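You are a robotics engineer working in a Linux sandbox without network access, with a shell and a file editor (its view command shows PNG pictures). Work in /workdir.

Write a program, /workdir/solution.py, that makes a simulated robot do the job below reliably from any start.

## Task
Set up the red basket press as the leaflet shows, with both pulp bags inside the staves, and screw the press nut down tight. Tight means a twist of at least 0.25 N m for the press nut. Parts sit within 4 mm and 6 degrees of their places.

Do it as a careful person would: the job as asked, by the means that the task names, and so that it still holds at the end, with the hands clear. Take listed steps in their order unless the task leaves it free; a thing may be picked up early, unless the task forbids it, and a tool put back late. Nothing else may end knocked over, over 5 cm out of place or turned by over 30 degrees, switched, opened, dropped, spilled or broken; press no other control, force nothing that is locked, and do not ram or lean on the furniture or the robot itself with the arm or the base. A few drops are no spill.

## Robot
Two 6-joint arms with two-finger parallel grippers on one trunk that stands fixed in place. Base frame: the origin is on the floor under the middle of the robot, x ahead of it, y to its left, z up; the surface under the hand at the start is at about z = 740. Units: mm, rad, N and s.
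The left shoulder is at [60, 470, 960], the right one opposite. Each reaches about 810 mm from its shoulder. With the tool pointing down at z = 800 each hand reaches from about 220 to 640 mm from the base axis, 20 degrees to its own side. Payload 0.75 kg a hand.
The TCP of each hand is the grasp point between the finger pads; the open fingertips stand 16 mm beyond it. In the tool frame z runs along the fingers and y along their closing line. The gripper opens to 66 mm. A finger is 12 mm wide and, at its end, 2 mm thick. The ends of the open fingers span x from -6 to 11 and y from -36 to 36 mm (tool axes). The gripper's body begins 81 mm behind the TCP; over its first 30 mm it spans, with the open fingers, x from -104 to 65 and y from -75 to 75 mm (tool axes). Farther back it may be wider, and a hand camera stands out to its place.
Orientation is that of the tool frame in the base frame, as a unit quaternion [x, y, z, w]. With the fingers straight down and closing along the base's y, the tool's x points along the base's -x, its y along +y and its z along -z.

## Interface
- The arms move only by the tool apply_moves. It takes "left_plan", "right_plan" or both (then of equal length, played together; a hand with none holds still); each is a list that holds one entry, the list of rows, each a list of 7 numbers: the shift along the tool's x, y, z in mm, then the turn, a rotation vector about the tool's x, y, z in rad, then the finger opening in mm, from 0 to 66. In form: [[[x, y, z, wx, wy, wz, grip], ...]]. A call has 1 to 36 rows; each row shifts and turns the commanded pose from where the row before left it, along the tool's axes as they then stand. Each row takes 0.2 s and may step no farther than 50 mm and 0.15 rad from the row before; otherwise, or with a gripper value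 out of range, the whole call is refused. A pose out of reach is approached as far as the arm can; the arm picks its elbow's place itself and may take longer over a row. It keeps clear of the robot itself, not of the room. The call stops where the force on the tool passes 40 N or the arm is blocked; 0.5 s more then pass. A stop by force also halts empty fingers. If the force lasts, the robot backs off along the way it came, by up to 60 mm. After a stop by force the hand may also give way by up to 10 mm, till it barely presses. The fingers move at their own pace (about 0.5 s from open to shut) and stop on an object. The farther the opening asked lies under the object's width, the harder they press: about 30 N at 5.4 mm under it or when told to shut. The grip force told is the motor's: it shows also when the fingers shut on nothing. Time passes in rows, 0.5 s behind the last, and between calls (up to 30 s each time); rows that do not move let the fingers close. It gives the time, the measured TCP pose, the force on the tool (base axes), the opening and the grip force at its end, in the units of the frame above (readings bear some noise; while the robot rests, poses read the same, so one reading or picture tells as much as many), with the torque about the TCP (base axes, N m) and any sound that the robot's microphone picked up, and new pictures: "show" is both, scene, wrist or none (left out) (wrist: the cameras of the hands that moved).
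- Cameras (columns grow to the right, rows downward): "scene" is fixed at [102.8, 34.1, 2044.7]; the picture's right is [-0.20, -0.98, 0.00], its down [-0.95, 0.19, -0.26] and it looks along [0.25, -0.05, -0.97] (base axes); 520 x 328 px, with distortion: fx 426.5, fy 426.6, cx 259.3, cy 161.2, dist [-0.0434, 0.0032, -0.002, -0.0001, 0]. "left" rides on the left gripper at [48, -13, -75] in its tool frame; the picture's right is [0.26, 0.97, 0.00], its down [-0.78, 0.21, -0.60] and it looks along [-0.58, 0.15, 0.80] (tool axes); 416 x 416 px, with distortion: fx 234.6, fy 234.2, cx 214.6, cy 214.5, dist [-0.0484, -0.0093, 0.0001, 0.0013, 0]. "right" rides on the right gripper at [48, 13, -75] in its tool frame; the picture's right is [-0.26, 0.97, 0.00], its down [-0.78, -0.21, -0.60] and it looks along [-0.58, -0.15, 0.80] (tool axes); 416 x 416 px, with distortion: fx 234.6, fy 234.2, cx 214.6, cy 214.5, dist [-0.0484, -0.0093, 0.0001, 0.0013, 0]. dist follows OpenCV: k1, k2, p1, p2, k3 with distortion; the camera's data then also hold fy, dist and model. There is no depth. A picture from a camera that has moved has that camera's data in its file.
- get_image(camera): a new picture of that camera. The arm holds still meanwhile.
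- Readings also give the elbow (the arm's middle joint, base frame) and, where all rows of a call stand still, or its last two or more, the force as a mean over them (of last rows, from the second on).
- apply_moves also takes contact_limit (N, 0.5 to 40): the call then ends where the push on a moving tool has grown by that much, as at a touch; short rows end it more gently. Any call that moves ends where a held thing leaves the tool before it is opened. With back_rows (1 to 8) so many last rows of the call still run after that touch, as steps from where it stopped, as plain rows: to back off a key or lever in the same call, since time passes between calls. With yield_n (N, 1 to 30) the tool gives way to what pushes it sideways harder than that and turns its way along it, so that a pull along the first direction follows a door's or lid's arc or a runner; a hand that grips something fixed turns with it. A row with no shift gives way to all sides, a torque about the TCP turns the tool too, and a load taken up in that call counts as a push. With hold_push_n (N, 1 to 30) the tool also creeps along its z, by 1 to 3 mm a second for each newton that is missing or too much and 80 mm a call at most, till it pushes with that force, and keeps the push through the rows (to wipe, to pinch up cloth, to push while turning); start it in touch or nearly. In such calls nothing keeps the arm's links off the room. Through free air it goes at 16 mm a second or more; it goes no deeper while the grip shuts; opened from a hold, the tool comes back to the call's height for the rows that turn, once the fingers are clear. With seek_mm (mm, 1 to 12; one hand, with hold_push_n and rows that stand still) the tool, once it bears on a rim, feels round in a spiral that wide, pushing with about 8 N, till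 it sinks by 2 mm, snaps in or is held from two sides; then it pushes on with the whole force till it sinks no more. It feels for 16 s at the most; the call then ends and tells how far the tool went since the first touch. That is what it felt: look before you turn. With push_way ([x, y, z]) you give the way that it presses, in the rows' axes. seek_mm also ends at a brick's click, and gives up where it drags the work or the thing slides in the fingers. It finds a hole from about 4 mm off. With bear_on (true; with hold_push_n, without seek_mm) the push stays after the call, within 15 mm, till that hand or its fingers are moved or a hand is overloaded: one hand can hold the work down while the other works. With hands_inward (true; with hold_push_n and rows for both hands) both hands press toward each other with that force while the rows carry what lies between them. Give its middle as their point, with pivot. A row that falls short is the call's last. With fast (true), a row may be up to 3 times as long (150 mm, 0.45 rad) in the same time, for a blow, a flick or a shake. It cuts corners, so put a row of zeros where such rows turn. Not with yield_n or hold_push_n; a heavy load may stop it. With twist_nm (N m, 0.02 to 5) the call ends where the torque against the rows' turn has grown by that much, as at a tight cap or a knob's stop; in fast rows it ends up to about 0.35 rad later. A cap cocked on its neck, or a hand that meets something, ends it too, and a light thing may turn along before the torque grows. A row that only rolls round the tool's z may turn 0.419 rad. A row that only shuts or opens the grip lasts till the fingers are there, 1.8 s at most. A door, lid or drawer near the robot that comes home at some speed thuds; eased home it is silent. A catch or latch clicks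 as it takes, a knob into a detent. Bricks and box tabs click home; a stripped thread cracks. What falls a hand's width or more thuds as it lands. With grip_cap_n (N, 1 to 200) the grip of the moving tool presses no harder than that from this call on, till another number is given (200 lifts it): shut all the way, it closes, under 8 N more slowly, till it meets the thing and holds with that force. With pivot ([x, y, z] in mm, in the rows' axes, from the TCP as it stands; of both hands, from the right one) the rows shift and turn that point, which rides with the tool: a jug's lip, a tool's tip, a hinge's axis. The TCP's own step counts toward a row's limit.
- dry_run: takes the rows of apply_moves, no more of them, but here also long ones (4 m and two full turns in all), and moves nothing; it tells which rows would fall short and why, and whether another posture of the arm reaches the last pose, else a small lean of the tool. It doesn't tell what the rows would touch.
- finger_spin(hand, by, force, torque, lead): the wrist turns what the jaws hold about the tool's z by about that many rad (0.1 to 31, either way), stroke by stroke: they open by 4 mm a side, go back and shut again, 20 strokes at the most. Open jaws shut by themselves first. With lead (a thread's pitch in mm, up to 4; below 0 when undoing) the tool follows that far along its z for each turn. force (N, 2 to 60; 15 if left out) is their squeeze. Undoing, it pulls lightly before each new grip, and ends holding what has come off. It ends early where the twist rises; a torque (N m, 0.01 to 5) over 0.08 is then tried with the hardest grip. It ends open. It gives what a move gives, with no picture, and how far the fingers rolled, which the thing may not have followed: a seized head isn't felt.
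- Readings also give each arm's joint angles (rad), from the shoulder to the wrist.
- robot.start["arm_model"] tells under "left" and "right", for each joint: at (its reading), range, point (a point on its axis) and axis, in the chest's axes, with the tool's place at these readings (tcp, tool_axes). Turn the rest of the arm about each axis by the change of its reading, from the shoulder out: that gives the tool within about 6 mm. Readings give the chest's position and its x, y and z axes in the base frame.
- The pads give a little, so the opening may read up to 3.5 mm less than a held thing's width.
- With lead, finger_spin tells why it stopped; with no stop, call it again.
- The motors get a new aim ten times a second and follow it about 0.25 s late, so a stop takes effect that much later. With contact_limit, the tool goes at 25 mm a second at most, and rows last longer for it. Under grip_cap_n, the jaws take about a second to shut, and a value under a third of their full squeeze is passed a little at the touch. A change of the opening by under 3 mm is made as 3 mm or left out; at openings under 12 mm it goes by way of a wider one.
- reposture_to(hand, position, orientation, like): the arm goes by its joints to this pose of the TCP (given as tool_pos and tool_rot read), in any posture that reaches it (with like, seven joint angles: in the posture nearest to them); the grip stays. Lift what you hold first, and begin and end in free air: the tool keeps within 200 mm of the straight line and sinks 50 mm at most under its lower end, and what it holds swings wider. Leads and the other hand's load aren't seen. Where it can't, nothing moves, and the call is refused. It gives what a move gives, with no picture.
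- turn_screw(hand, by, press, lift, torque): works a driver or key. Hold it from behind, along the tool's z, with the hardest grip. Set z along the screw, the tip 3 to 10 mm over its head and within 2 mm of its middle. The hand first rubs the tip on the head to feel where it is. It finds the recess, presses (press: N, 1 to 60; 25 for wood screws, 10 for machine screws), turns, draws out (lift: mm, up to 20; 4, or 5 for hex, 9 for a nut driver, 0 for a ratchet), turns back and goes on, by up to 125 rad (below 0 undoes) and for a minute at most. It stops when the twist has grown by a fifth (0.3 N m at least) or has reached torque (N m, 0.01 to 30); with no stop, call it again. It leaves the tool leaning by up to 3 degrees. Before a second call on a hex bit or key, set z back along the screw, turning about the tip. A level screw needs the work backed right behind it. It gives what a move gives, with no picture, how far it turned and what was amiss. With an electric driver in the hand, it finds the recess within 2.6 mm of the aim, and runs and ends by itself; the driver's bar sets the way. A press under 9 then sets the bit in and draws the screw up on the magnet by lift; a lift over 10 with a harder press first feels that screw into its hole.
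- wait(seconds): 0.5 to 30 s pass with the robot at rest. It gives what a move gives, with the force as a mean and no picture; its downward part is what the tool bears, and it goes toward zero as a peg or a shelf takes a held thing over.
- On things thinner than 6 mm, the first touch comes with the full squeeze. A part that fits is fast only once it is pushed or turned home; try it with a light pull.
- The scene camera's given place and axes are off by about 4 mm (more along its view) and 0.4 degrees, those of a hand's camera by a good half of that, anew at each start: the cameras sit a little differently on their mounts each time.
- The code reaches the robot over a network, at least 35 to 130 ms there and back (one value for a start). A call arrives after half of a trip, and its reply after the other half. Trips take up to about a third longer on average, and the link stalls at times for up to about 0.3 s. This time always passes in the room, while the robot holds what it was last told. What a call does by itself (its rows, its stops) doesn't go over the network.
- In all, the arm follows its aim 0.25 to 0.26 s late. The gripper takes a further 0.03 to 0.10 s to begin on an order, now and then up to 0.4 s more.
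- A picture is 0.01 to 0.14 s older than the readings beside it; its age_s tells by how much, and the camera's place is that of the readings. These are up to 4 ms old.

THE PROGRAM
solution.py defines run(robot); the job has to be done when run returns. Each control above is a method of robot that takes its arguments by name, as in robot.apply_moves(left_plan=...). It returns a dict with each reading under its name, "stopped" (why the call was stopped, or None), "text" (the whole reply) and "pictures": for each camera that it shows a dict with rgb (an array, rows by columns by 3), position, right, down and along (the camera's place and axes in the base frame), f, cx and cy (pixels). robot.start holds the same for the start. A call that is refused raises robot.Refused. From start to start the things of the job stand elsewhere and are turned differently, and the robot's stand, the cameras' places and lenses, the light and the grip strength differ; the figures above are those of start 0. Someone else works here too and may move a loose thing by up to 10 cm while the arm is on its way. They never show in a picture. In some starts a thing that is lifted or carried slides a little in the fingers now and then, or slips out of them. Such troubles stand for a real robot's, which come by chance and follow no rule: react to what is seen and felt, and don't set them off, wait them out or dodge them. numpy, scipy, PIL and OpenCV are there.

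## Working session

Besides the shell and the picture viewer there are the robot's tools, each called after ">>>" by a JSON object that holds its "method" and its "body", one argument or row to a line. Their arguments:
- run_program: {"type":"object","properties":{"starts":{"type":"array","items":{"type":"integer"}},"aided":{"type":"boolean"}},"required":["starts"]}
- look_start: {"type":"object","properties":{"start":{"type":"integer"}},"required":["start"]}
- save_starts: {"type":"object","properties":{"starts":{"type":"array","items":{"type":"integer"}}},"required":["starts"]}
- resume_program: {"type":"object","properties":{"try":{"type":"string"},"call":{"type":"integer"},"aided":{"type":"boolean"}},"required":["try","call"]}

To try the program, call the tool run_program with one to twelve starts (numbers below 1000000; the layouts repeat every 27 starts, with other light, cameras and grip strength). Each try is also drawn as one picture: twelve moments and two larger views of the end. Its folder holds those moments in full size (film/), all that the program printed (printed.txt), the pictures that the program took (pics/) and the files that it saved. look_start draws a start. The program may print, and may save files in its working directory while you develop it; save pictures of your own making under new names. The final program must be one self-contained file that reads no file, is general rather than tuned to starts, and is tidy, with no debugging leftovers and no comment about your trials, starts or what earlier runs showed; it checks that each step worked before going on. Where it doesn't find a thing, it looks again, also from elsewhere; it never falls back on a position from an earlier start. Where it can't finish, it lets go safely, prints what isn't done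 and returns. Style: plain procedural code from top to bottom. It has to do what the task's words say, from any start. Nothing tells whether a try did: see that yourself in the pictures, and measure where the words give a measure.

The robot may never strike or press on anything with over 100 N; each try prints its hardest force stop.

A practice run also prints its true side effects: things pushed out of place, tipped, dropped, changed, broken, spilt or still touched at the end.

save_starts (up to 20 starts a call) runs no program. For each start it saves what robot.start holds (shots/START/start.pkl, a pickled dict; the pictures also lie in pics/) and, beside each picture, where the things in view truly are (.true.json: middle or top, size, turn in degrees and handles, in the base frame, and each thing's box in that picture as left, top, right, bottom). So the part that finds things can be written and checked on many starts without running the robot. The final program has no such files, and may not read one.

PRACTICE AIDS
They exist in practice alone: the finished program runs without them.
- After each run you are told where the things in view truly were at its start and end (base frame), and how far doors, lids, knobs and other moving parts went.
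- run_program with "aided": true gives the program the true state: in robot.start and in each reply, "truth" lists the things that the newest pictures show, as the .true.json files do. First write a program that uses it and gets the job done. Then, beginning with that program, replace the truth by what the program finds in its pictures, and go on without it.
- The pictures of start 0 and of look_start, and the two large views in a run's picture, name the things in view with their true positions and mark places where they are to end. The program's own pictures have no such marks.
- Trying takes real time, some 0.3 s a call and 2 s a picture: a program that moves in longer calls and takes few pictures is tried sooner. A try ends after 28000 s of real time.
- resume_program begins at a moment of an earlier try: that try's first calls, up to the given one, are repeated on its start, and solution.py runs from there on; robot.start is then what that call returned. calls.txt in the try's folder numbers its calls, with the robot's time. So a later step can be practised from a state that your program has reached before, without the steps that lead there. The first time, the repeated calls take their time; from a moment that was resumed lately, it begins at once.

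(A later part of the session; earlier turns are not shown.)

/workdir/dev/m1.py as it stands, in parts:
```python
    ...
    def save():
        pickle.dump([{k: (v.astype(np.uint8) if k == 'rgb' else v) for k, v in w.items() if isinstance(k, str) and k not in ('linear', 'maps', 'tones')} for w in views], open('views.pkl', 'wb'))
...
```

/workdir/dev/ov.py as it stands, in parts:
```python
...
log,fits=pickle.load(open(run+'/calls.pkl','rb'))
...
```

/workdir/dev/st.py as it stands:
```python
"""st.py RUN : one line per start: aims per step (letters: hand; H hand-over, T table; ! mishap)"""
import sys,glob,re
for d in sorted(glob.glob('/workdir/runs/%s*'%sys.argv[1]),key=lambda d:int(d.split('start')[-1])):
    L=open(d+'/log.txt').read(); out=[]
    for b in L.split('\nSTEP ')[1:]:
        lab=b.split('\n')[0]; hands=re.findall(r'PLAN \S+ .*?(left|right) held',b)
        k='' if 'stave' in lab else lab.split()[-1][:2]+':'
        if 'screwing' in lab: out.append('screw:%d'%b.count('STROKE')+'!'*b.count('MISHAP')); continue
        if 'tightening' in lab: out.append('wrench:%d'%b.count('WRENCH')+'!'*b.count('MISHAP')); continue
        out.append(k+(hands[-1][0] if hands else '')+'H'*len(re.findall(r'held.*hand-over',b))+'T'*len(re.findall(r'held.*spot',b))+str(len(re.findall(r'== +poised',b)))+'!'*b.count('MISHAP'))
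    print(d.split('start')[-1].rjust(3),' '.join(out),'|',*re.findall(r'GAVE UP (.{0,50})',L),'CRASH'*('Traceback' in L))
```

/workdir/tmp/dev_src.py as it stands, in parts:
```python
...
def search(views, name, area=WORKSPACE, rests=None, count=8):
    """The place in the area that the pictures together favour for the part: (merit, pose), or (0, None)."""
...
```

```bash
cd /workdir; python dev/st.py 038; cat dev/lg.sh; for s in 9 24 25; do echo == $s; grep -n "^PLAN\|MISHAP\|^STEP\|shut" runs/038_start$s/log.txt | cut -c1-150 | tail -32; done; tail -30 runs/038_start13/log.txt | cut -c1-170
```

```text
  9 ba:l1 ba:l1 rH1 rH1 l1 l1 l1 l1 l1 rH21!!!!!!! | the stave 9 would not go in 
 13  | the leaflet was not found 
 24 ba:l1 ba:l1 l1 rH1 l1 l1 l1 l1 l2 rH1 l2 l0! | the stave 11 was not found 
 25 ba:l1 ba:0!!!!!!! | no hand can bring the bag 0 to its place 
#!/bin/bash
# lg.sh RUN [pattern] : short log
grep -v "move#.*gap [0-9.]*  $" /workdir/runs/$1*/log.txt | grep -E "${2:-.}" | sed 's/  */ /g; s/\[ /[/g; s/ \]/]/g' | cut -c1-${W:-150}
== 9
459:PLAN #185 stave 10 left held cost 0.0 t35 z95 w8
504:STEP stave 5 of 12
505:PLAN #203 stave 2 left pick cost 0.3 t20 z80 w9
518:  shut left stave 2 8.7 9.979114278399827 [ 0.79 -0.09 -0.53  0.    0.    0.01] 33.0
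520:PLAN #210 stave 2 left held cost 0.0 t20 z80 w8
561:STEP stave 6 of 12
562:PLAN #226 stave 7 left pick cost 0.3 t20 z95 w9
573:  shut left stave 7 8.7 9.995075054352963 [1.29 0.43 0.21 0.   0.   0.  ] 33.1
575:PLAN #232 stave 7 left held cost 0.0 t20 z96 w8
618:STEP stave 7 of 12
619:PLAN #249 stave 4 left pick cost 1.3 t45 z80 w9
634:  shut left stave 4 8.7 9.976463133708322 [ 0.31  1.33  1.07 -0.   -0.   -0.  ] 32.6
636:PLAN #257 stave 4 left held cost 0.2 t45 z81 w8
692:STEP stave 8 of 12
693:PLAN #279 stave 9 left pick cost 5.2 t65 z55 w9 -> hand-over t25 z95 w9
706:  shut left stave 9 8.9 9.869746443817073 [ 0.89 -1.15 -0.34  0.    0.   -0.  ] 33.2
708:PLAN #286 stave 9 left held cost 4.9 t65 z56 w8 -> hand-over t25 z95 w9
722:  shut right stave 9 8.7 9.941958927836513 [ 0.28 -0.27  0.56 -0.   -0.   -0.  ] 33.3
725:PLAN #294 stave 9 right held cost 0.1 t25 z96 w8
814:MISHAP #333 the stave 9 would not go in
818:PLAN #335 stave 9 right held cost 0.0 t24 z95 w8
910:MISHAP #375 the stave 9 would not go in
914:PLAN #377 stave 9 right held cost 0.0 t23 z94 w8
996:MISHAP #412 the stave 9 would not go in
1000:PLAN #414 stave 9 right held cost 0.0 t27 z93 w8
1096:MISHAP #455 the stave 9 would not go in
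1100:PLAN #457 stave 9 right held cost 0.1 t29 z91 w8
1186:MISHAP #494 the stave 9 would not go in
1190:PLAN #496 stave 9 right held cost 0.1 t31 z90 w8
1276:MISHAP #533 the stave 9 would not go in
1280:PLAN #535 stave 9 right held cost 1.2 t35 z89 w8
1362:MISHAP #570 the stave 9 would not go in
== 24
375:PLAN #148 stave 5 left held cost 0.0 t35 z88 w8
420:STEP stave 4 of 12
421:PLAN #166 stave 8 left pick cost 0.5 t25 z95 w9
432:  shut left stave 8 9.0 9.941958927836513 [-0.16 -0.6   0.11  0.   -0.    0.  ] 32.8
434:PLAN #172 stave 8 left held cost 0.0 t25 z95 w9
477:STEP stave 5 of 12
478:PLAN #189 stave 4 left pick cost 0.3 t20 z95 w9
493:  shut left stave 4 8.7 9.995075054352963 [ 1.23  0.64  0.66 -0.   -0.   -0.  ] 32.6
495:PLAN #197 stave 4 left held cost 0.0 t20 z96 w8
538:STEP stave 6 of 12
539:PLAN #214 stave 0 left pick cost 0.6 t25 z80 w9
550:  shut left stave 0 8.7 9.999991650029026 [ 0.98  0.47 -0.92  0.   -0.    0.  ] 32.8
552:PLAN #220 stave 0 left held cost 0.2 t25 z80 w8
593:STEP stave 7 of 12
594:PLAN #236 stave 7 left pick cost 4.3 t5 z95 w9
609:  shut left stave 7 9.0 9.60733969319906 [ 0.55  1.31 -0.36 -0.   -0.    0.01] 33.1
611:PLAN #244 stave 7 left held cost 4.1 t5 z95 w9
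686:STEP stave 8 of 12
687:PLAN #275 stave 3 left pick cost 4.3 t75 z55 w9 -> hand-over t40 z95 w9
699:  shut left stave 3 9.0 9.880999456880865 [ 0.4   0.97  0.92  0.   -0.    0.  ] 33.0
701:PLAN #282 stave 3 left held cost 3.7 t75 z56 w9 -> hand-over t40 z95 w9
719:  shut right stave 3 8.7 9.936405388543585 [ 0.09  0.28 -0.2   0.   -0.   -0.  ] 32.3
722:PLAN #293 stave 3 right held cost 0.1 t40 z95 w8
775:STEP stave 9 of 12
776:PLAN #314 stave 6 left pick cost 2.9 t65 z95 w9
790:  shut left stave 6 8.7 9.889890155532484 [-0.37  1.48  0.52 -0.    0.    0.  ] 32.8
792:PLAN #322 stave 6 left held cost 0.8 t65 z95 w8
881:STEP stave 10 of 12
882:PLAN #359 stave 11 left pick cost 12.2 t75 z95 w18 skew -50
895:  shut left stave 11 15.4 18.425758069870156 [ 0.3  -0.27 -0.2   0.01  0.01  0.  ] 33.0
897:PLAN #366 stave 11 left held cost 0.9 t75 z95 w15
906:MISHAP #369 the stave 11 is not in the hand as it was
== 25
65:STEP the far pulp bag
66:PLAN #28 bag 1 left pick cost 7.2 t30 z55 w35
79:  shut left bag 1 36.8 35.23685410285235 [ 1.03 -0.64 -1.2   0.01  0.    0.  ] 12.9
86:PLAN #36 bag 1 left held cost 7.3 t30 z54 w36
127:STEP the near pulp bag
128:MISHAP #52 no hand can bring the bag 0 to its place
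136:MISHAP #55 no hand can bring the bag 0 to its place
144:MISHAP #58 no hand can bring the bag 0 to its place
151:PLAN #60 bag 0 left pick cost 27.6 t35 z55 w35 skew 20 -> spot [317. 122.]
168:  shut left bag 0 38.0 35.30181692341748 [ 0.62  0.91 -3.28 -0.01  0.    0.  ] 12.5
175:MISHAP #70 no hand can bring the bag 0 to its place
178:MISHAP #71 no hand can bring the bag 0 to its place
181:MISHAP #72 no hand can bring the bag 0 to its place
184:MISHAP #73 no hand can bring the bag 0 to its place
   move#1 left 13 lag [-11.4  -4.3  -1.3  20.2   0.6 -11.1] at [ 298.8  498.9 1087.2] F [0.6 0.  1.6] gap 65.9  
   move#2 right 15 lag [ 22.7  -1.7  -3.7 -29.5  -4.8  18.2] at [ 297.  -499.5 1086.9] F [1.3 0.8 0.8] gap 65.9  
  picture #3 ['scene']
  find leaflet 0.04 (array([ 518., -108.,  740.]), -3)
  picture #4 ['scene']
   move#5 right 14 lag [  5.3   0.2 -26.9   2.2   8.7  -1.7] at [ 583.  -280.7  957.9] F [-4.9 -2.7 -1.2] gap 65.9  
  picture #6 ['right']
  find leaflet 0.05 (array([ 696., -320.,  740.]), -9)
  find leaflet 0.06 (array([ 662., -217.,  740.]), -2)
   move#7 right 7 lag [  4.   27.9 -72.    8.6  27.3  12.1] at [ 564.9 -114.6  956.7] F [-4.  -3.4 -1. ] gap 65.9  
  picture #8 ['right']
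  find leaflet 0.05 (array([ 667., -139.,  740.]), -9)
  find leaflet 0.05 (array([ 667., -139.,  740.]), -9)
   move#9 left 13 lag [-2.4 -2.2 -8.8 -7.7 -6.   9.6] at [558.3 277.4 981.5] F [-5.4  2.1 -1.5] gap 65.9  
  picture #10 ['left']
  find leaflet 0.09 (array([662., 281., 740.]), 1)
  find leaflet 0.14 (array([662., 221., 740.]), 1)
GAVE UP the leaflet was not found
   move#11 left 2 lag [-1.5 -5.4 -3.1 -2.6 -4.8  6.1] at [558.8 276.7 981.6] F [-3.2  1.6 -0.9] gap 65.9  
   move#12 left 13 lag [-18.3  -2.1  -7.8  17.4  12.1 -34.3] at [ 298.4  502.1 1085.8] F [2.6 0.1 1.7] gap 65.9  
   move#13 right 2 lag [ 1.2 10.2 -5.8  1.6  6.4  5.4] at [ 565.  -112.6  956.3] F [-1.9 -1.7 -0.7] gap 65.9  
   move#14 right 18 lag [ 13.2  11.8 -10.9 -28.6  14.5  18.8] at [ 297.1 -498.4 1088.2] F [1.9 0.5 1.5] gap 65.9  
END calls 14 real 43 cpu 16
CHECKPOINT end 14
```

View /workdir/shots/13/pics/000_scene.png

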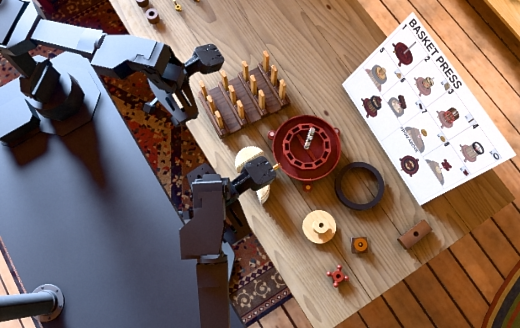

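```bash
cd /workdir && sed -n 725,815p runs/038_start9/log.txt | grep -v "settle\|move#.*gap [0-9.]*  $" | cut -c1-150 | sed 's/  */ /g'; sed -n 882,925p runs/038_start24/log.txt | sed 's/  */ /g'| cut -c1-150
```

```text
PLAN #294 stave 9 right held cost 0.1 t25 z96 w8
 travel right 1 [ 0.99 0.68 1.08 -0.02 0.92 -0.09]
 picture #297 ['right']
 fit right base n=202 sh=0.22 m=0.80 s=1.0 [ 0.97 -0.7 -0.02 -0.1 -0.12 0.04] sw -0.02 
 fit right rack n=137 sh=0.15 m=0.75 s=2.8 [-0.92 0.39 -0.23 -0.06 -0.01 0.18] sw 0.16 
 fit right stave 9 n=113 sh=0.36 m=0.78 s=6.1 [-0.09 1.18 0.57 0.48 0.27 -1.83] sw -0.43 
 fit right stave 9 n=112 sh=0.36 m=0.75 s=4.1 [-0.09 1.27 0.27 0.33 0.24 -1.43] sw -0.40 
 picture #302 ['right']
 fit right base n=180 sh=0.20 m=0.78 s=0.9 [ 0.43 -0.06 -0.12 0.04 -0.02 -0.03] sw -0.01 
 fit right rack n=109 sh=0.12 m=0.73 s=1.1 [-0.41 0.18 -0.04 -0.02 -0. 0.07] sw 0.15 
 fit right stave 9 n=98 sh=0.31 m=0.74 s=5.4 [-0.31 -0.25 -0.1 -0.37 0.04 -0.74] sw -0.62 
== sighted [ 0.5 -2.1 35.4 -0.2 -0.2 -0.7] sd [0.23 0.54 0.63 0.34 0.15 0.65]
== poised [-0.7 -1.3 27.3 -0.1 0.1 -0.3] sd [0.52 0.72 0.74 0.35 0.17 0.66]
== pushed [-1.4 -3. 26.5 -0.4 0.2 -0.3] sd [0.54 0.73 0.75 0.35 0.17 0.66]
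== stirred [-0.7 -1.1 26.3 -0.2 0.1 0. ] sd [0.56 0.75 0.76 0.36 0.17 0.66]
== pushed [-0.4 -1.2 26.3 -0.1 -0. 0.2] sd [0.57 0.75 0.77 0.36 0.17 0.66]
== stirred [-0.6 -1.2 25.9 -0.3 0.1 0. ] sd [0.58 0.77 0.78 0.36 0.17 0.66]
 picture #313 ['right']
 fit right base n=175 sh=0.19 m=0.78 s=1.5 [ 0.59 -0.38 0.02 0.01 -0.03 -0.06] sw 0.01 
 fit right rack n=101 sh=0.11 m=0.77 s=0.6 [-0.26 0.12 -0. -0.01 -0. 0.05] sw 0.16 
 fit right stave 9 n=97 sh=0.32 m=0.74 s=7.7 [-0.22 3.19 -0.03 1.64 0.12 -0.55] sw -0.59 
== sighted [-0.7 -4.5 32.7 -1.9 -0. -0.7] sd [0.24 0.52 0.63 0.32 0.15 0.69]
== poised [ 1.9 -1.4 31.3 -0.1 0. -0.1] sd [0.57 0.73 0.76 0.34 0.18 0.7 ]
== pushed [ 1.9 -4.1 26.1 -0.7 0.1 0.1] sd [0.62 0.77 0.78 0.34 0.18 0.7 ]
== stirred [ 1.8 -4.1 25.8 -0.7 0.1 0.3] sd [0.63 0.78 0.79 0.34 0.18 0.7 ]
== pushed [ 1.9 -4.9 25.8 -0.9 0. 0.3] sd [0.64 0.79 0.79 0.34 0.18 0.7 ]
== stirred [ 2.1 -3.7 25.7 -0.7 0.1 0.4] sd [0.64 0.79 0.79 0.34 0.18 0.7 ]
 picture #325 ['right']
 fit right base n=201 sh=0.22 m=0.77 s=0.1 [ 0.2 0.16 0.14 0.01 -0.03 -0. ] sw -0.03 
 fit right rack n=89 sh=0.10 m=0.68 s=0.4 [-0.27 0.12 -0.06 -0.02 -0. 0.05] sw 0.11 
 fit right stave 9 n=110 sh=0.35 m=0.73 s=6.0 [ 0.06 -1.87 0.25 -1.29 -0.1 -1.56] sw -0.21 
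== sighted [-1.4 3. 32.3 1.3 0.3 -1.5] sd [0.23 0.49 0.58 0.32 0.14 0.62]
== poised [-0.4 1.2 28.6 0. 0.1 0.1] sd [0.5 0.67 0.69 0.33 0.16 0.62]
== pushed [-0.8 -1.2 24.8 -0.4 0.2 0. ] sd [0.55 0.71 0.71 0.33 0.17 0.63]
== stirred [-0.4 -0.9 24.7 -0.4 0. 0.2] sd [0.57 0.72 0.72 0.33 0.17 0.63]
== pushed [-0.7 -1.9 24.6 -0.7 0. 0.1] sd [0.58 0.74 0.73 0.33 0.17 0.63]
== stirred [-0.2 0.5 24.2 -0.3 -0. 0.3] sd [0.6 0.75 0.74 0.34 0.17 0.63]
MISHAP #333 the stave 9 would not go in
CHECKPOINT mishap 333
PLAN #359 stave 11 left pick cost 12.2 t75 z95 w18 skew -50
 travel left 3 [ 0.07 0.91 1.2 -1.39 1.26 2.04]
 move#360 left 33 lag [ 10.2 -0.3 7.7 24.7 -14.2 -1.8] at [650.2 330.6 888.4] F [-0.6 0.5 1.9] gap 32.8 
 picture #361 ['left']
 fit left base n=50 sh=0.06 m=0.63 s=0.1 [ 0.11 0.15 -0.41 0.04 0.01 0.02] sw 0.02 
 fit left rack n=53 sh=0.06 m=0.80 s=3.8 [-0.76 -0.66 -0.07 -0.08 0.11 -0.05] sw -0.22 
 fit left stave 11 n=59 sh=0.15 m=0.76 s=1.5 [ 0.27 -0.01 0.33 0.12 -0.06 0.02] sw -0.19 
 move#362 left 7 lag [ 8.4 -7. 11.4 -6.8 -8.4 10.8] at [652. 332.7 877.3] F [-3.5 -0.4 0.8] gap 32.8 
 settle left 0 [-0.5 3.15 5.58]
 move#363 left 7 lag [ 8.9 -3.7 4. -8.9 -1.5 11.2] at [650.9 336. 881.6] F [-3.2 -1.1 1.8] gap 32.8 
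 settle left 1 [ 0.52 -0.22 1.31]
 move#364 left 6 lag [ 9.2 -2.2 -3.4 3.4 1.9 2.8] at [651.7 335.7 850.1] F [-4. -0.9 2.6] gap 32.8 
 move#365 left 2 lag [ 8.9 -6.1 4.2 2. -3.1 4.4] at [652.1 335.5 850.4] F [-2.6 -0.1 1.2] gap 15.4 {'grip_cap_n': 200} 
 shut left stave 11 15.4 18.425758069870156 [ 0.3 -0.27 -0.2 0.01 0.01 0. ] 33.0
 move#366 left 8 lag [ 3.1 -40.4 18.5 1.9 -3.7 -1.5] at [651. 335.3 878.9] F [ 2.7 -0.1 -1.8] gap 9.0 
PLAN #366 stave 11 left held cost 0.9 t75 z95 w15
 travel left 3 [-1.17 1.02 0.88 1.47 1.28 -1.87]
 move#367 left 42 lag [ 8.4 377.5 -283.3 6.9 -29.2 -110.9] at [ 458.1 24.1 1045.4] F [-1. 3.7 -0.4] gap 9.0 
 move#368 left 42 lag [ 4.1 -4.6 -0.6 -25. -14. -7.7] at [480.3 -20.2 917.2] F [-1.6 4.2 0.4] gap 9.0 
 picture #369 ['left']
 fit left base n=47 sh=0.05 m=0.70 s=0.1 [ 0.09 -0.16 0.05 -0.01 -0.01 -0.03] sw -0.09 
 fit left rack None
 fit left stave 11 n=71 sh=0.14 m=0.36 s=8.4 [-1.47 6.03 0.12 1.96 -0. 1.09] sw 0.14 NO
 fit left stave 11 n=80 sh=0.17 m=0.36 s=17.1 [ 2.82 -4.16 1.67 -1.01 -0.74 90.34] sw 0.25 NO
MISHAP #369 the stave 11 is not in the hand as it was
CHECKPOINT mishap 369
 move#370 left 2 lag [ 3.2 -4.5 1. -0.8 -1.6 -7.3] at [480.5 -20.3 917.5] F [-2. 4.1 0.9] gap 9.0 
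 move#371 left 2 lag [ 2.1 -3.7 -0.7 -8.1 2.2 -0.3] at [481.4 -20.7 918.5] F [-1.9 2.8 2.1] gap 22.9 
 move#372 left 25 lag [ -9.6 -2.3 -16.7 12.3 21.2 -11.8] at [ 304.4 492.3 1085.4] F [ 2.4 -0.4 1.3] gap 22.9 
 move#373 right 28 lag [ 24.5 8.4 -18.7 -28.6 15.4 36.5] at [ 297.4 -508.2 1085. ] F [1.5 0.1 1.4] gap 16.8 
 picture #374 ['scene']
 fit scene base n=155 sh=0.28 m=0.74 s=0.1 [ 0.16 0.08 -0.26 -0. -0. 0.01] sw 0.02 
 fit scene rack n=151 sh=0.33 m=0.36 s=0.0 [-0.02 0. 0.01 -0. -0. 0.01] sw -0.01 NO
 move#375 right 16 lag [ 8.3 18.6 -52.6 13. 18.9 2. ] at [ 385.2 -90.4 1123.1] F [-3.3 -3.7 -1.7] gap 16.8 
 picture #376 ['right']
 fit right base n=316 sh=0.41 m=0.71 s=0.1 [-0.03 0.3 0.14 0.04 0.01 -0.01] sw 0.05 
 fit right rack n=6 sh=0.01 m=0.13 s=0.0 [-0. -0. -0. -0. -0. 0.] sw 0.00 NO
 find stave 11 0.08 (array([510., -58., 740.]), 104)
 find stave 11 0.01 (array([421., 75., 740.]), 6)
 move#377 right 16 lag [ 8.1 -9.1 5.1 -23.3 3.1 11.9] at [ 302.4 -505.9 1088.5] F [1.9 0.5 0.7] gap 16.8 
 picture #378 ['scene']
 fit scene base n=153 sh=0.28 m=0.75 s=0.0 [ 0.11 0.06 -0.19 -0. -0.01 0.01] sw 0.02 
 fit scene rack n=152 sh=0.33 m=0.39 s=0.0 [-0.04 0. 0.08 -0.01 -0. 0.01] sw 0.02 NO
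 move#379 right 7 lag [ 8.7 16.3 -17.9 2.1 7.1 -8.9] at [ 284.7 -465.9 1084.5] F [-0.9 -0.4 -1.4] gap 16.8 
```

```bash
cd /workdir && export OMP_NUM_THREADS=1 OPENBLAS_NUM_THREADS=1 && cat dev/ov.py | head -30; python dev/ov.py 038_start9 -z "stave 9" -w 200 297 302 313 325 337 342 2>&1 | tail -3; grep "sighted\|poised" runs/038_start9/log.txt | sed -n '/./p' | tail -44 | sed 's/  */ /g' | cut -c1-100 | paste - - | cut -c1-200
```

```text
"""ov.py RUN [-s scale] [-c cols] [-z name] calls... : fits drawn on the pictures (green ok, red not); -z zooms on that thing"""
import sys,pickle,glob,cv2,numpy as np
from PIL import Image
a=sys.argv[1:];run=glob.glob('/workdir/runs/'+a.pop(0)+'*')[0];o=dict(s=1.5,c=3,z=None,w=200,raw=0)
while a and a[0].startswith('-'): k=a.pop(0)[1:];v=a.pop(0);o[k]=v if k=='z' else float(v)
log,fits=pickle.load(open(run+'/calls.pkl','rb'))
calls=[c for c,n,k,r in log if n=='get_image'];files=[f for f in sorted(glob.glob(run+'/pics/*.png'),key=lambda f:int(f.split('/')[-1].split('_')[0])) if not f.split('/')[-1].startswith('000_')][-len(calls):]
ims=[]
for c in map(int,a) if a else calls:
    f=files[calls.index(c)];rgb=np.array(Image.open(f).convert('RGB'));F=[x for x in fits if x[0]==c];sc=o['s'];off=np.zeros(2)
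    if o['z']:
        Z=[x for x in F if x[2].startswith(o['z'])]
        if Z:
            w=int(o['w']);m=(Z[-1][3].min(0)+Z[-1][3].max(0))/2;off=np.clip(m-w/2,0,np.array(rgb.shape[1::-1])-w).astype(int);rgb=rgb[off[1]:off[1]+w,off[0]:off[0]+w]
    im=cv2.resize(rgb,None,fx=sc,fy=sc,interpolation=cv2.INTER_CUBIC)
    if not o['raw']:
      for _,cam,name,uv,ok in F:
        for u in uv-off: cv2.circle(im,(int((u[0]+.5)*sc*8-4),int((u[1]+.5)*sc*8-4)),5,(0,255,0) if ok else (255,0,255),-1,cv2.LINE_AA,3)
    if 'scene' not in f: im=np.ascontiguousarray(im[::-1,::-1])
    cv2.putText(im,'#%d %s'%(c,f.split('_')[-1][:-4]),(4,16),0,.55,(255,255,0),1,cv2.LINE_AA);ims.append(im)
cols=int(o['c']);h=max(i.shape[0] for i in ims);w=max(i.shape[1] for i in ims);W=np.zeros((h*((len(ims)+cols-1)//cols),w*min(cols,len(ims)),3),np.uint8)
for k,i in enumerate(ims): W[k//cols*h:k//cols*h+i.shape[0],k%cols*w:k%cols*w+i.shape[1]]=i
Image.fromarray(W).save('/workdir/tmp/m.png')
== poised [-1.9 -0.1 29.2 0.1 0.3 0.1] sd [0.5 0.74 0.49 0.59 0.18 0.77]	== sighted [ 0.5 -2.1 35.4 -0.2 -0.2 -0.7] sd [0.23 0.54 0.63 0.34 0.15 0.65]
== poised [-0.7 -1.3 27.3 -0.1 0.1 -0.3] sd [0.52 0.72 0.74 0.35 0.17 0.66]	== sighted [-0.7 -4.5 32.7 -1.9 -0. -0.7] sd [0.24 0.52 0.63 0.32 0.15 0.69]
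== poised [ 1.9 -1.4 31.3 -0.1 0. -0.1] sd [0.57 0.73 0.76 0.34 0.18 0.7 ]	== sighted [-1.4 3. 32.3 1.3 0.3 -1.5] sd [0.23 0.49 0.58 0.32 0.14 0.62]
== poised [-0.4 1.2 28.6 0. 0.1 0.1] sd [0.5 0.67 0.69 0.33 0.16 0.62]	== sighted [ 1.2 -0.8 32.9 -0.2 -0.2 -0.3] sd [0.23 0.49 0.57 0.32 0.15 0.51]
== poised [ 0.6 1.4 28.4 0.1 -0. 0. ] sd [0.43 0.61 0.64 0.33 0.16 0.52]	== sighted [ 3.2 0.7 31.7 -0.3 -0.3 0.4] sd [0.27 0.5 0.55 0.32 0.16 0.71]
== poised [-0.7 -3.1 29.8 0.1 0.2 -0.2] sd [0.54 0.68 0.67 0.33 0.18 0.71]	== sighted [ 0.1 -1.2 35.2 -0.5 0.2 0.4] sd [0.3 0.5 0.59 0.33 0.17 0.78]
== poised [-1.2 3. 27.6 0.3 -0.1 0. ] sd [0.49 0.63 0.67 0.34 0.18 0.78]	== sighted [ 1.4 0.6 31.5 0.5 -0.2 0.3] sd [0.27 0.52 0.57 0.34 0.16 0.7 ]
== poised [ 0.9 0.1 28. 0.3 -0.1 0.6] sd [0.53 0.69 0.68 0.35 0.18 0.7 ]	== sighted [ 0.5 1.7 34.9 0.6 -0.3 -0.4] sd [0.22 0.48 0.58 0.35 0.14 0.43]
== poised [-1.9 -1.2 28.7 0. 0.1 0.2] sd [0.51 0.67 0.7 0.36 0.16 0.43]	== sighted [-1.7 3.4 32. 1.8 0.5 0.1] sd [0.27 0.5 0.55 0.35 0.16 0.64]
== poised [ 1.7 1.4 28.9 -0.1 0.1 -0.2] sd [0.51 0.68 0.67 0.36 0.18 0.65]	== sighted [-0.7 1.1 29.8 0.9 0. -0.3] sd [0.22 0.48 0.52 0.36 0.15 0.54]
== poised [-0.3 -1.8 30.7 -0.1 0.1 0.1] sd [0.47 0.64 0.63 0.37 0.17 0.54]	== sighted [ 1. -1.2 29.4 -0.6 -0.1 0.3] sd [0.27 0.5 0.53 0.36 0.16 0.68]
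== poised [-1.8 4.3 29.1 0.1 0.2 -0.4] sd [0.49 0.66 0.64 0.37 0.17 0.68]	== sighted [-0.1 2.7 31.1 1.8 0.4 -0.2] sd [0.29 0.93 0.5 0.5 0.17 0.77]
== sighted [ 0.8 5.7 29.6 1.6 0.3 0.2] sd [0.28 0.31 0.31 0.25 0.16 0.74]	== poised [ 0.7 -1.6 28.2 0.4 -0.2 0.2] sd [0.48 0.51 0.47 0.26 0.17 0.74]
== sighted [-0.6 1. 32.2 0.3 -0. -0.6] sd [0.22 0.44 0.47 0.34 0.14 0.41]	== poised [-2.6 2.3 29.5 -0.1 0.2 -0.2] sd [0.51 0.65 0.63 0.36 0.16 0.42]
== sighted [-0.8 1.3 33.9 0.4 -0.4 -0.4] sd [0.22 0.45 0.47 0.35 0.14 0.4 ]	== poised [ 6.3 -1.7 29.2 -0.1 -0.3 0.2] sd [0.45 0.6 0.59 0.36 0.16 0.41]
== sighted [ 2.1 0.4 34.4 1. -0.5 0.4] sd [0.22 0.46 0.46 0.35 0.15 0.46]	== poised [ 1.2 -1.6 30.6 -0.1 -0. -0.2] sd [0.56 0.7 0.66 0.37 0.17 0.47]
== sighted [-0.9 -0.6 32. 0.3 0.2 -0.4] sd [0.22 0.45 0.47 0.37 0.14 0.39]	== poised [-0.1 0.2 29.4 0.2 -0. 0.3] sd [0.42 0.58 0.57 0.37 0.16 0.39]
== sighted [-2.5 2.7 32.9 1.8 0.6 -0.2] sd [0.26 0.44 0.42 0.37 0.16 0.67]	== poised [-0.3 1.1 28.9 0.3 0.2 -0. ] sd [0.52 0.64 0.6 0.38 0.18 0.68]
== sighted [-0.9 1.5 30.4 0.3 -0.3 0.8] sd [0.27 0.42 0.42 0.38 0.15 0.78]	== poised [-0. 0.6 28.4 -0.2 0. -0.1] sd [0.56 0.68 0.64 0.39 0.18 0.78]
== sighted [-0.3 -0.9 32.2 -0.1 -0. -0.4] sd [0.23 0.47 0.44 0.38 0.15 0.64]	== poised [ 1.5 -2.6 29. 0.1 -0.2 -0.1] sd [0.29 0.51 0.47 0.38 0.16 0.64]
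== sighted [ 0.7 -0.4 31. -1.1 -0.4 -0.2] sd [0.22 0.45 0.43 0.37 0.15 0.41]	== poised [-0.5 2. 30.1 -0.2 0.1 0.3] sd [0.41 0.58 0.54 0.38 0.16 0.42]
== sighted [-0.1 -0.8 33. -0.4 -0.2 -0.5] sd [0.23 0.44 0.42 0.37 0.15 0.4 ]	== poised [ 0.9 -0.9 29.5 -0.1 0. 0.4] sd [0.41 0.57 0.54 0.37 0.16 0.4 ]
```

```bash
cd /workdir && export OMP_NUM_THREADS=1 OPENBLAS_NUM_THREADS=1 && python dev/ov.py 038_start9 -s 2.5 -z "stave 9" -w 190 297 302 313 325 ; cp tmp/m.png tmp/m1.png; python dev/ov.py 038_start9 -s 2.5 -raw 1 -z "stave 9" -w 190 297 302 313 325; python -c "
from PIL import Image
a=Image.open('/workdir/tmp/m1.png');b=Image.open('/workdir/tmp/m.png');w=475
W=Image.new('RGB',(3*w,2*w));W.paste(a.crop((0,0,3*w,w)),(0,0));W.paste(b.crop((0,0,3*w,w)),(0,w));W.save('/workdir/tmp/m.png')"; grep -n "picture.*left" runs/038_start9/log.txt | tail -4; sed -n 735,760p runs/038_start9/log.txt | sed 's/  */ /g' | cut -c1-140
```

```text
649:  picture #263 ['left']
686:  picture #279 ['left']
696:  picture #281 ['left']
1073:  picture #446 ['left']
 move#299 right 7 lag [ 5. 12.2 17.1 1.7 0.1 0.4] at [426.5 25.5 912.3] F [0.1 1.9 1.3] gap 8.7 
 settle right 0 [-2.86 -2.11 -2.76]
 move#300 right 7 lag [ 6.4 10.1 31.5 3.6 -9.6 2.9] at [426.2 24.7 908.8] F [ 1.1 -0.2 1.2] gap 8.7 
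 settle right 0 [-2.25 -0.65 -3.29]
 move#301 right 7 lag [ 8. 13.9 22.8 -1.8 -5.5 8.1] at [425.3 25.2 908.9] F [0.7 1.1 1.5] gap 8.7 
 settle right 1 [-1.35 -2.03 -3.39]
 picture #302 ['right']
 fit right base n=180 sh=0.20 m=0.78 s=0.9 [ 0.43 -0.06 -0.12 0.04 -0.02 -0.03] sw -0.01 
 fit right rack n=109 sh=0.12 m=0.73 s=1.1 [-0.41 0.18 -0.04 -0.02 -0. 0.07] sw 0.15 
 fit right stave 9 n=98 sh=0.31 m=0.74 s=5.4 [-0.31 -0.25 -0.1 -0.37 0.04 -0.74] sw -0.62 
== sighted [ 0.5 -2.1 35.4 -0.2 -0.2 -0.7] sd [0.23 0.54 0.63 0.34 0.15 0.65]
 move#303 right 7 lag [ 6.1 15.2 13.6 4.6 0.2 -1.2] at [423.5 22.8 900.3] F [0. 1.5 1.1] gap 8.7 
 settle right 0 [0.76 1.3 2.25]
 move#304 right 7 lag [ 5.5 16.4 13.1 5.6 3.5 -8.3] at [424.5 24.2 903.3] F [0.3 1. 2. ] gap 8.7 
 settle right 1 [-0.28 -0.88 -0.77]
 move#305 right 7 lag [ 5.8 12.1 20.4 0.3 -5.5 5.4] at [423.8 24.3 902.2] F [-2.1 -1.8 0.3] gap 8.7 
 settle right 2 [ 0.82 -0.24 0.32]
 move#306 right 7 lag [ 5.7 9. 19.9 4.3 2.6 -3.7] at [425.4 24.3 900.9] F [0.4 1.1 0.6] gap 8.7 
 settle right 3 [-1.27 -0.8 1.66]
== poised [-0.7 -1.3 27.3 -0.1 0.1 -0.3] sd [0.52 0.72 0.74 0.35 0.17 0.66]
 move#307 right 4 lag [ 5.3 13.5 28.8 8.1 -5. -5.8] at [426.3 25.1 900. ] F [ 0.2 -1. 4.5] gap 8.7 
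== pushed [-1.4 -3. 26.5 -0.4 0.2 -0.3] sd [0.54 0.73 0.75 0.35 0.17 0.66]
 move#308 right 14 lag [ 6.5 15.7 25.9 5.8 -0. 2.1] at [425.1 24.1 899.9] F [-0.5 -1.9 5. ] gap 8.7 
== stirred [-0.7 -1.1 26.3 -0.2 0.1 0. ] sd [0.56 0.75 0.76 0.36 0.17 0.66]
 move#309 right 3 lag [ 7.6 17.6 34.5 1.9 -11.9 6.1] at [425.2 24.3 899.8] F [-0.6 -1.7 7.8] gap 8.7 
== pushed [-0.4 -1.2 26.3 -0.1 -0. 0.2] sd [0.57 0.75 0.77 0.36 0.17 0.66]
```

View /workdir/tmp/m.png

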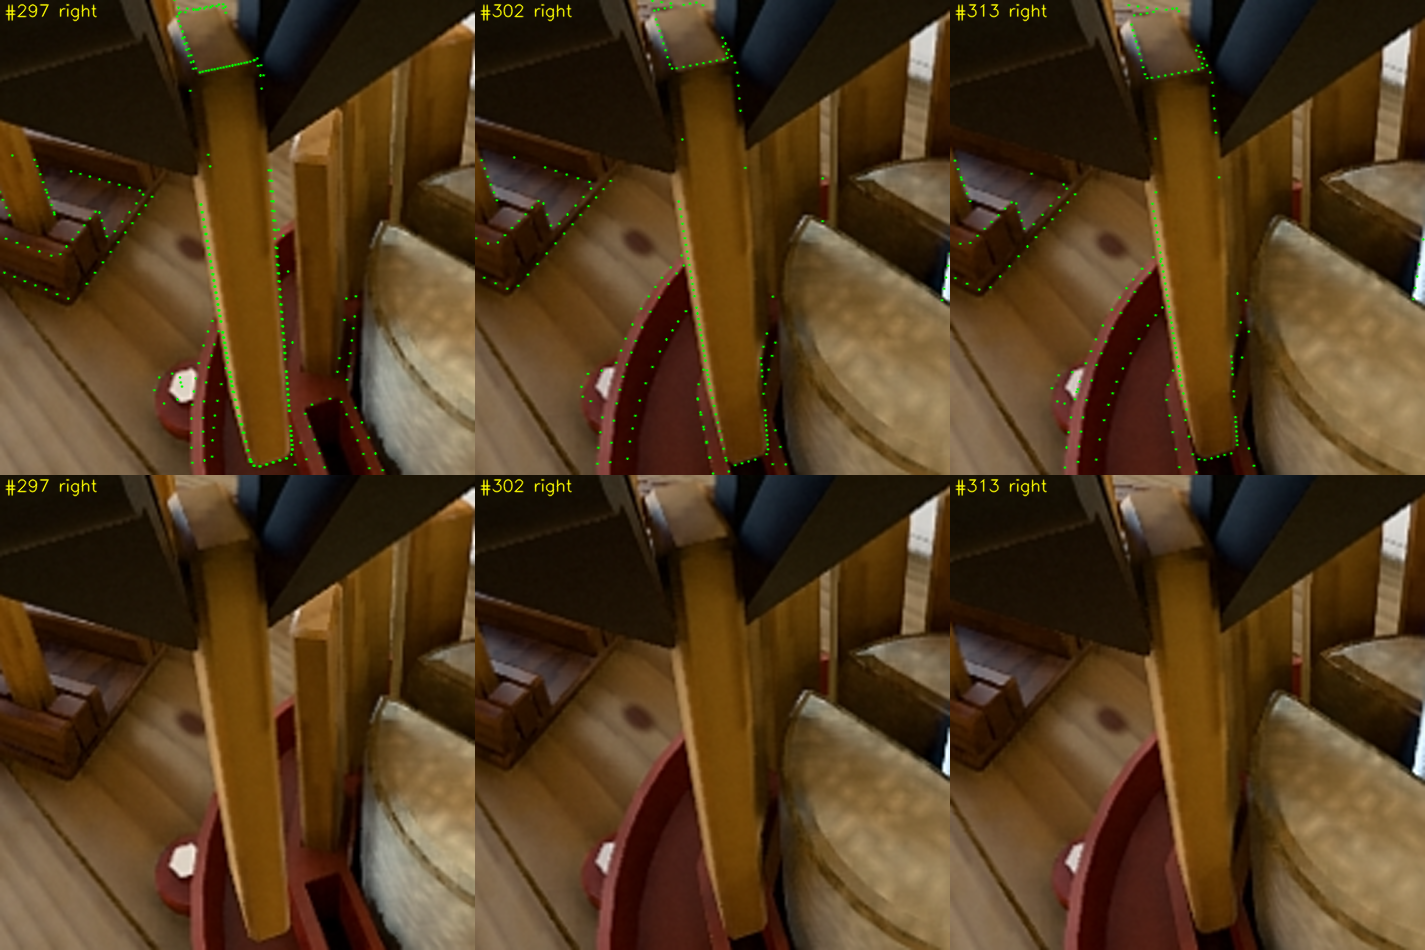

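```bash
cd /workdir && export OMP_NUM_THREADS=1 OPENBLAS_NUM_THREADS=1 && cat > dev/s1.py <<'E'
"""s1.py RUNS: first-aim statistics of stave insertions: poised error, error after first push, success"""
import sys,glob,re,numpy as np
np.set_printoptions(precision=1,suppress=True,linewidth=200)
V=lambda l:np.array(re.search(r'\[(.*?)\]',l).group(1).split(),float)
for pat in sys.argv[1:]:
  for d in sorted(glob.glob('/workdir/runs/%s*'%pat),key=lambda d:int(d.split('start')[-1])):
    L=open(d+'/log.txt').read(); R={'left':[],'right':[]}
    for b in L.split('\nSTEP ')[1:]:
        if not b.startswith('stave') or '==  poised' not in b: continue
        hand=re.findall(r'PLAN \S+ .*?(left|right) held',b.split('==  poised')[0])[-1]
        ls=[l for l in b.split('\n') if l.startswith('== ')]
        i=[k for k,l in enumerate(ls) if 'poised' in l]
        pre=b.split('==  poised')[0].split('==  sighted')[-1]
        R[hand].append((*V(ls[i[0]])[:2],*V(ls[i[0]+1])[:3],len(i),pre.count('settle'),sum('stirred' in l for l in ls[:i[1] if len(i)>1 else None])))
    for h,r in R.items():
        if r:
            r=np.array(r); print(d.split('/')[-1],h[0],'n',len(r),'poised rms',np.sqrt((r[:,:2]**2).mean(0)),'pushed rms',np.sqrt((r[:,2:4]**2).mean(0)),'settles %.1f'%r[:,6].mean(),'stirs',r[:,7].astype(int),'aims',r[:,5].astype(int))
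E
python dev/s1.py 032 038; python dev/ov.py 038_start9 -s 3 -z "stave 9" -w 200 446
```

```text
032_start4 l n 4 poised rms [1.  0.4] pushed rms [0.6 1.1] settles 4.0 stirs [1 1 0 1] aims [1 1 1 1]
032_start4 r n 3 poised rms [1.8 0.7] pushed rms [1.4 2.3] settles 4.0 stirs [1 2 0] aims [1 3 1]
032_start9 l n 9 poised rms [1.1 1. ] pushed rms [1.3 2.2] settles 3.3 stirs [2 1 0 2 2 2 0 1 2] aims [1 4 1 3 2 4 1 1 4]
032_start9 r n 3 poised rms [1.5 0.5] pushed rms [0.9 0.9] settles 4.0 stirs [2 0 0] aims [2 1 1]
032_start10 l n 4 poised rms [1.5 1. ] pushed rms [1.9 2. ] settles 4.0 stirs [1 0 2 1] aims [3 1 1 1]
032_start10 r n 8 poised rms [1.1 1.9] pushed rms [0.9 1.7] settles 4.0 stirs [1 1 1 1 1 1 0 0] aims [1 1 1 1 1 1 3 1]
032_start12 l n 2 poised rms [0.6 0.4] pushed rms [0.4 1.2] settles 4.0 stirs [1 1] aims [3 1]
032_start12 r n 10 poised rms [1. 1.] pushed rms [1.1 1.5] settles 3.7 stirs [2 1 2 1 1 1 1 1 1 1] aims [2 1 4 1 1 1 1 1 2 1]
032_start15 l n 10 poised rms [0.8 0.6] pushed rms [1.2 1.1] settles 3.8 stirs [1 0 2 1 1 0 1 1 1 0] aims [2 1 2 1 3 1 1 1 1 1]
032_start15 r n 2 poised rms [0.6 0.3] pushed rms [0.4 0.2] settles 4.0 stirs [0 1] aims [1 2]
032_start17 l n 10 poised rms [1.1 0.9] pushed rms [1.1 0.9] settles 3.8 stirs [1 0 1 1 0 0 2 1 0 0] aims [3 1 1 2 1 1 3 1 1 1]
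032_start17 r n 2 poised rms [0.4 0.7] pushed rms [0.1 1.1] settles 3.0 stirs [1 1] aims [2 1]
032_start18 l n 9 poised rms [0.6 0.9] pushed rms [1.  1.8] settles 3.6 stirs [1 1 2 1 2 1 1 1 1] aims [1 1 1 1 2 2 1 1 1]
032_start18 r n 3 poised rms [1.3 0.4] pushed rms [0.5 2.1] settles 3.3 stirs [1 1 0] aims [1 1 1]
032_start21 l n 10 poised rms [0.7 1. ] pushed rms [1.2 1.6] settles 3.7 stirs [2 1 1 1 0 1 2 1 1 1] aims [1 1 6 1 1 1 2 1 1 1]
032_start21 r n 2 poised rms [1.4 0.2] pushed rms [0.7 1.8] settles 2.5 stirs [2 2] aims [16  3]
038_start9 l n 5 poised rms [1.1 0.5] pushed rms [1.3 0.9] settles 4.0 stirs [1 2 0 0 1] aims [1 1 1 1 1]
038_start9 r n 3 poised rms [0.9 1.1] pushed rms [0.9 2.6] settles 4.0 stirs [1 1 2] aims [ 1  1 21]
038_start24 l n 7 poised rms [1.5 1.4] pushed rms [1.4 1.7] settles 3.6 stirs [0 1 1 1 1 2 2] aims [1 1 1 1 1 2 2]
038_start24 r n 2 poised rms [1.2 2.1] pushed rms [0.8 2.6] settles 4.0 stirs [1 1] aims [1 1]
```

View /workdir/tmp/m.png

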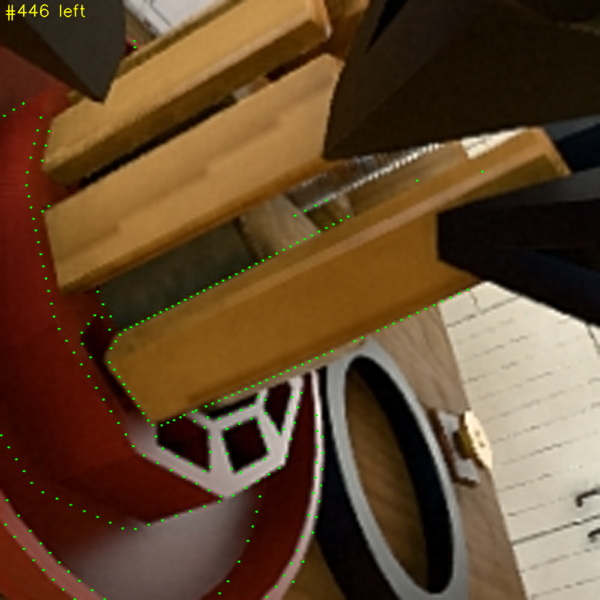

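```bash
cd /workdir && export OMP_NUM_THREADS=1 OPENBLAS_NUM_THREADS=1 && sed -n 725,1365p runs/038_start9/log.txt | grep "^== " | grep -v sighted | sed 's/ sd.*//; s/== *//; s/  */ /g; s/\[ /[/' | awk '{ if ($1=="poised") printf "\n%s", $0; else printf " | %s %s %s", $2,$3,$4 }' | cut -c1-200; echo; ls runs/038_start9/ck | grep -v pic | tr '\n' ' '; head -c 600 shots/13/pics/000_left.true.json
```

```text
poised [-0.7 -1.3 27.3 -0.1 0.1 -0.3] | [-1.4 -3. 26.5 | [-0.7 -1.1 26.3 | [-0.4 -1.2 26.3 | [-0.6 -1.2 25.9
poised [1.9 -1.4 31.3 -0.1 0. -0.1] | [1.9 -4.1 26.1 | [1.8 -4.1 25.8 | [1.9 -4.9 25.8 | [2.1 -3.7 25.7
poised [-0.4 1.2 28.6 0. 0.1 0.1] | [-0.8 -1.2 24.8 | [-0.4 -0.9 24.7 | [-0.7 -1.9 24.6 | [-0.2 0.5 24.2
poised [0.6 1.4 28.4 0.1 -0. 0. ] | [0.6 -0.9 25.6 | [-0.1 -0.6 25.5 | [-0.8 -3. 25.6 | [0.5 -0.2 25.2
poised [-0.7 -3.1 29.8 0.1 0.2 -0.2] | [-0.9 -4.2 25.4 | [-0.1 -6.8 25.1 | [-0.1 -6.8 25.1 | [0.3 -3.1 24.8
poised [-1.2 3. 27.6 0.3 -0.1 0. ] | [-1.2 -0.6 25.2 | [0.1 0.6 25.3 | [-0.3 0.4 25.1 | [0.1 2.5 25.1
poised [0.9 0.1 28. 0.3 -0.1 0.6] | [0.3 -1.6 25.7 | [1.1 -1.7 25.8 | [0.8 -1.7 25.8 | [0.9 -1.8 25.3
poised [-1.9 -1.2 28.7 0. 0.1 0.2] | [-1.5 -0.9 24.9 | [-1.3 -3.5 24.4 | [-1.5 -4.7 24.1 | [-0.6 -3.3 24.2
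poised [1.7 1.4 28.9 -0.1 0.1 -0.2] | [1.2 -1. 25.8 | [1.9 -0.1 25.6 | [1.8 -1.3 25.5 | [2.4 -1. 25.4
poised [-0.3 -1.8 30.7 -0.1 0.1 0.1] | [-0.1 -5.8 25.5 | [0.3 -1.4 25. | [0.1 -1.6 25. | [0. -1.5 24.7
poised [-1.8 4.3 29.1 0.1 0.2 -0.4] | [-1.4 2.3 25.9 | [-0.1 3.1 25.6 | [-0.4 2.7 25.6 | [0.3 1.3 25.2
poised [0.7 -1.6 28.2 0.4 -0.2 0.2] | [-0.1 -5.2 26.1 | [0.4 -6.8 26. | [0.4 -6.8 25.9 | [0.6 -6.8 25.7
poised [-2.6 2.3 29.5 -0.1 0.2 -0.2] | [-2.8 -0.9 26.5 | [-0.4 -0.6 25.9 | [-1. -1.4 25.6 | [-0.9 -0.3 25.7
poised [6.3 -1.7 29.2 -0.1 -0.3 0.2] | [5.7 -4.8 26.8 | [5.4 -5.1 26.8 | [5.5 -6.3 26.5 | [5. -5.4 26.4
poised [1.2 -1.6 30.6 -0.1 -0. -0.2] | [0.5 -2.9 26.5 | [0.5 -2.1 26.2 | [0.5 -2.1 26.2 | [1.1 -2.9 25.9
poised [-0.1 0.2 29.4 0.2 -0. 0.3] | [-0.8 -1.1 25.3 | [0.3 -3.7 25.1 | [0.3 -3.8 25.1 | [0. -3.7 24.9
poised [-0.3 1.1 28.9 0.3 0.2 -0. ] | [-0.8 -0.5 25.4 | [-0.6 -1.2 25.2 | [-0.6 -1.9 25.2 | [-0.5 -0.8 24.9
poised [-0. 0.6 28.4 -0.2 0. -0.1] | [-0.6 -0.8 24.7 | [-0.5 -1.1 24.6 | [-0.7 -1.7 24.6 | [-0.1 -0.8 24.4
poised [1.5 -2.6 29. 0.1 -0.2 -0.1] | [0.5 -5. 26.3 | [0.5 -5.7 26.3 | [0.4 -5.6 26.3 | [0.8 -3. 26.1
poised [-0.5 2. 30.1 -0.2 0.1 0.3] | [-0.9 -0.1 25.1 | [-0.9 -0. 25. | [-1.1 -0.6 25. | [-0.7 0.3 24.6
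poised [0.9 -0.9 29.5 -0.1 0. 0.4] | [0. -2.6 25.9 | [0.8 -1.8 26. | [0.6 -2.1 26. | [0.2 -1.7 25.7

end0584.gz mishap0333.gz mishap0375.gz mishap0412.gz mishap0455.gz mishap0494.gz mishap0533.gz mishap0570.gz step0055.gz step0083.gz step0117.gz step0149.gz step0177.gz step0203.gz step0226.gz step0249.gz step0279.gz survey0028.gz {"time_s": 0.0, "things": [{"name": "oak stave", "centre": [411.0, 288.0, 803.0], "size": [21.0, 10.0, 110.0], "yaw": -95.0, "tilt": 0, "foot_top_z": [748.0, 858.0], "box": [260, 159, 285, 192]}, {"name": "oak stave", "centre": [407.0, 238.0, 803.0], "size": [21.0, 10.0, 110.0], "yaw": -95.0, "tilt": 0, "foot_top_z": [748.0, 858.0], "box": [234, 150, 255, 183]}, {"name": "oak stave", "centre": [402.0, 189.0, 803.0], "size": [21.0, 10.0, 110.0], "yaw": -95.0, "tilt": 0, "foot_top_z": [748.0, 858.0], "box": [206, 141, 223, 173]}, {"name": "oak stave", "centre": [477.0, 282.0, 803.0], "size": [21
```

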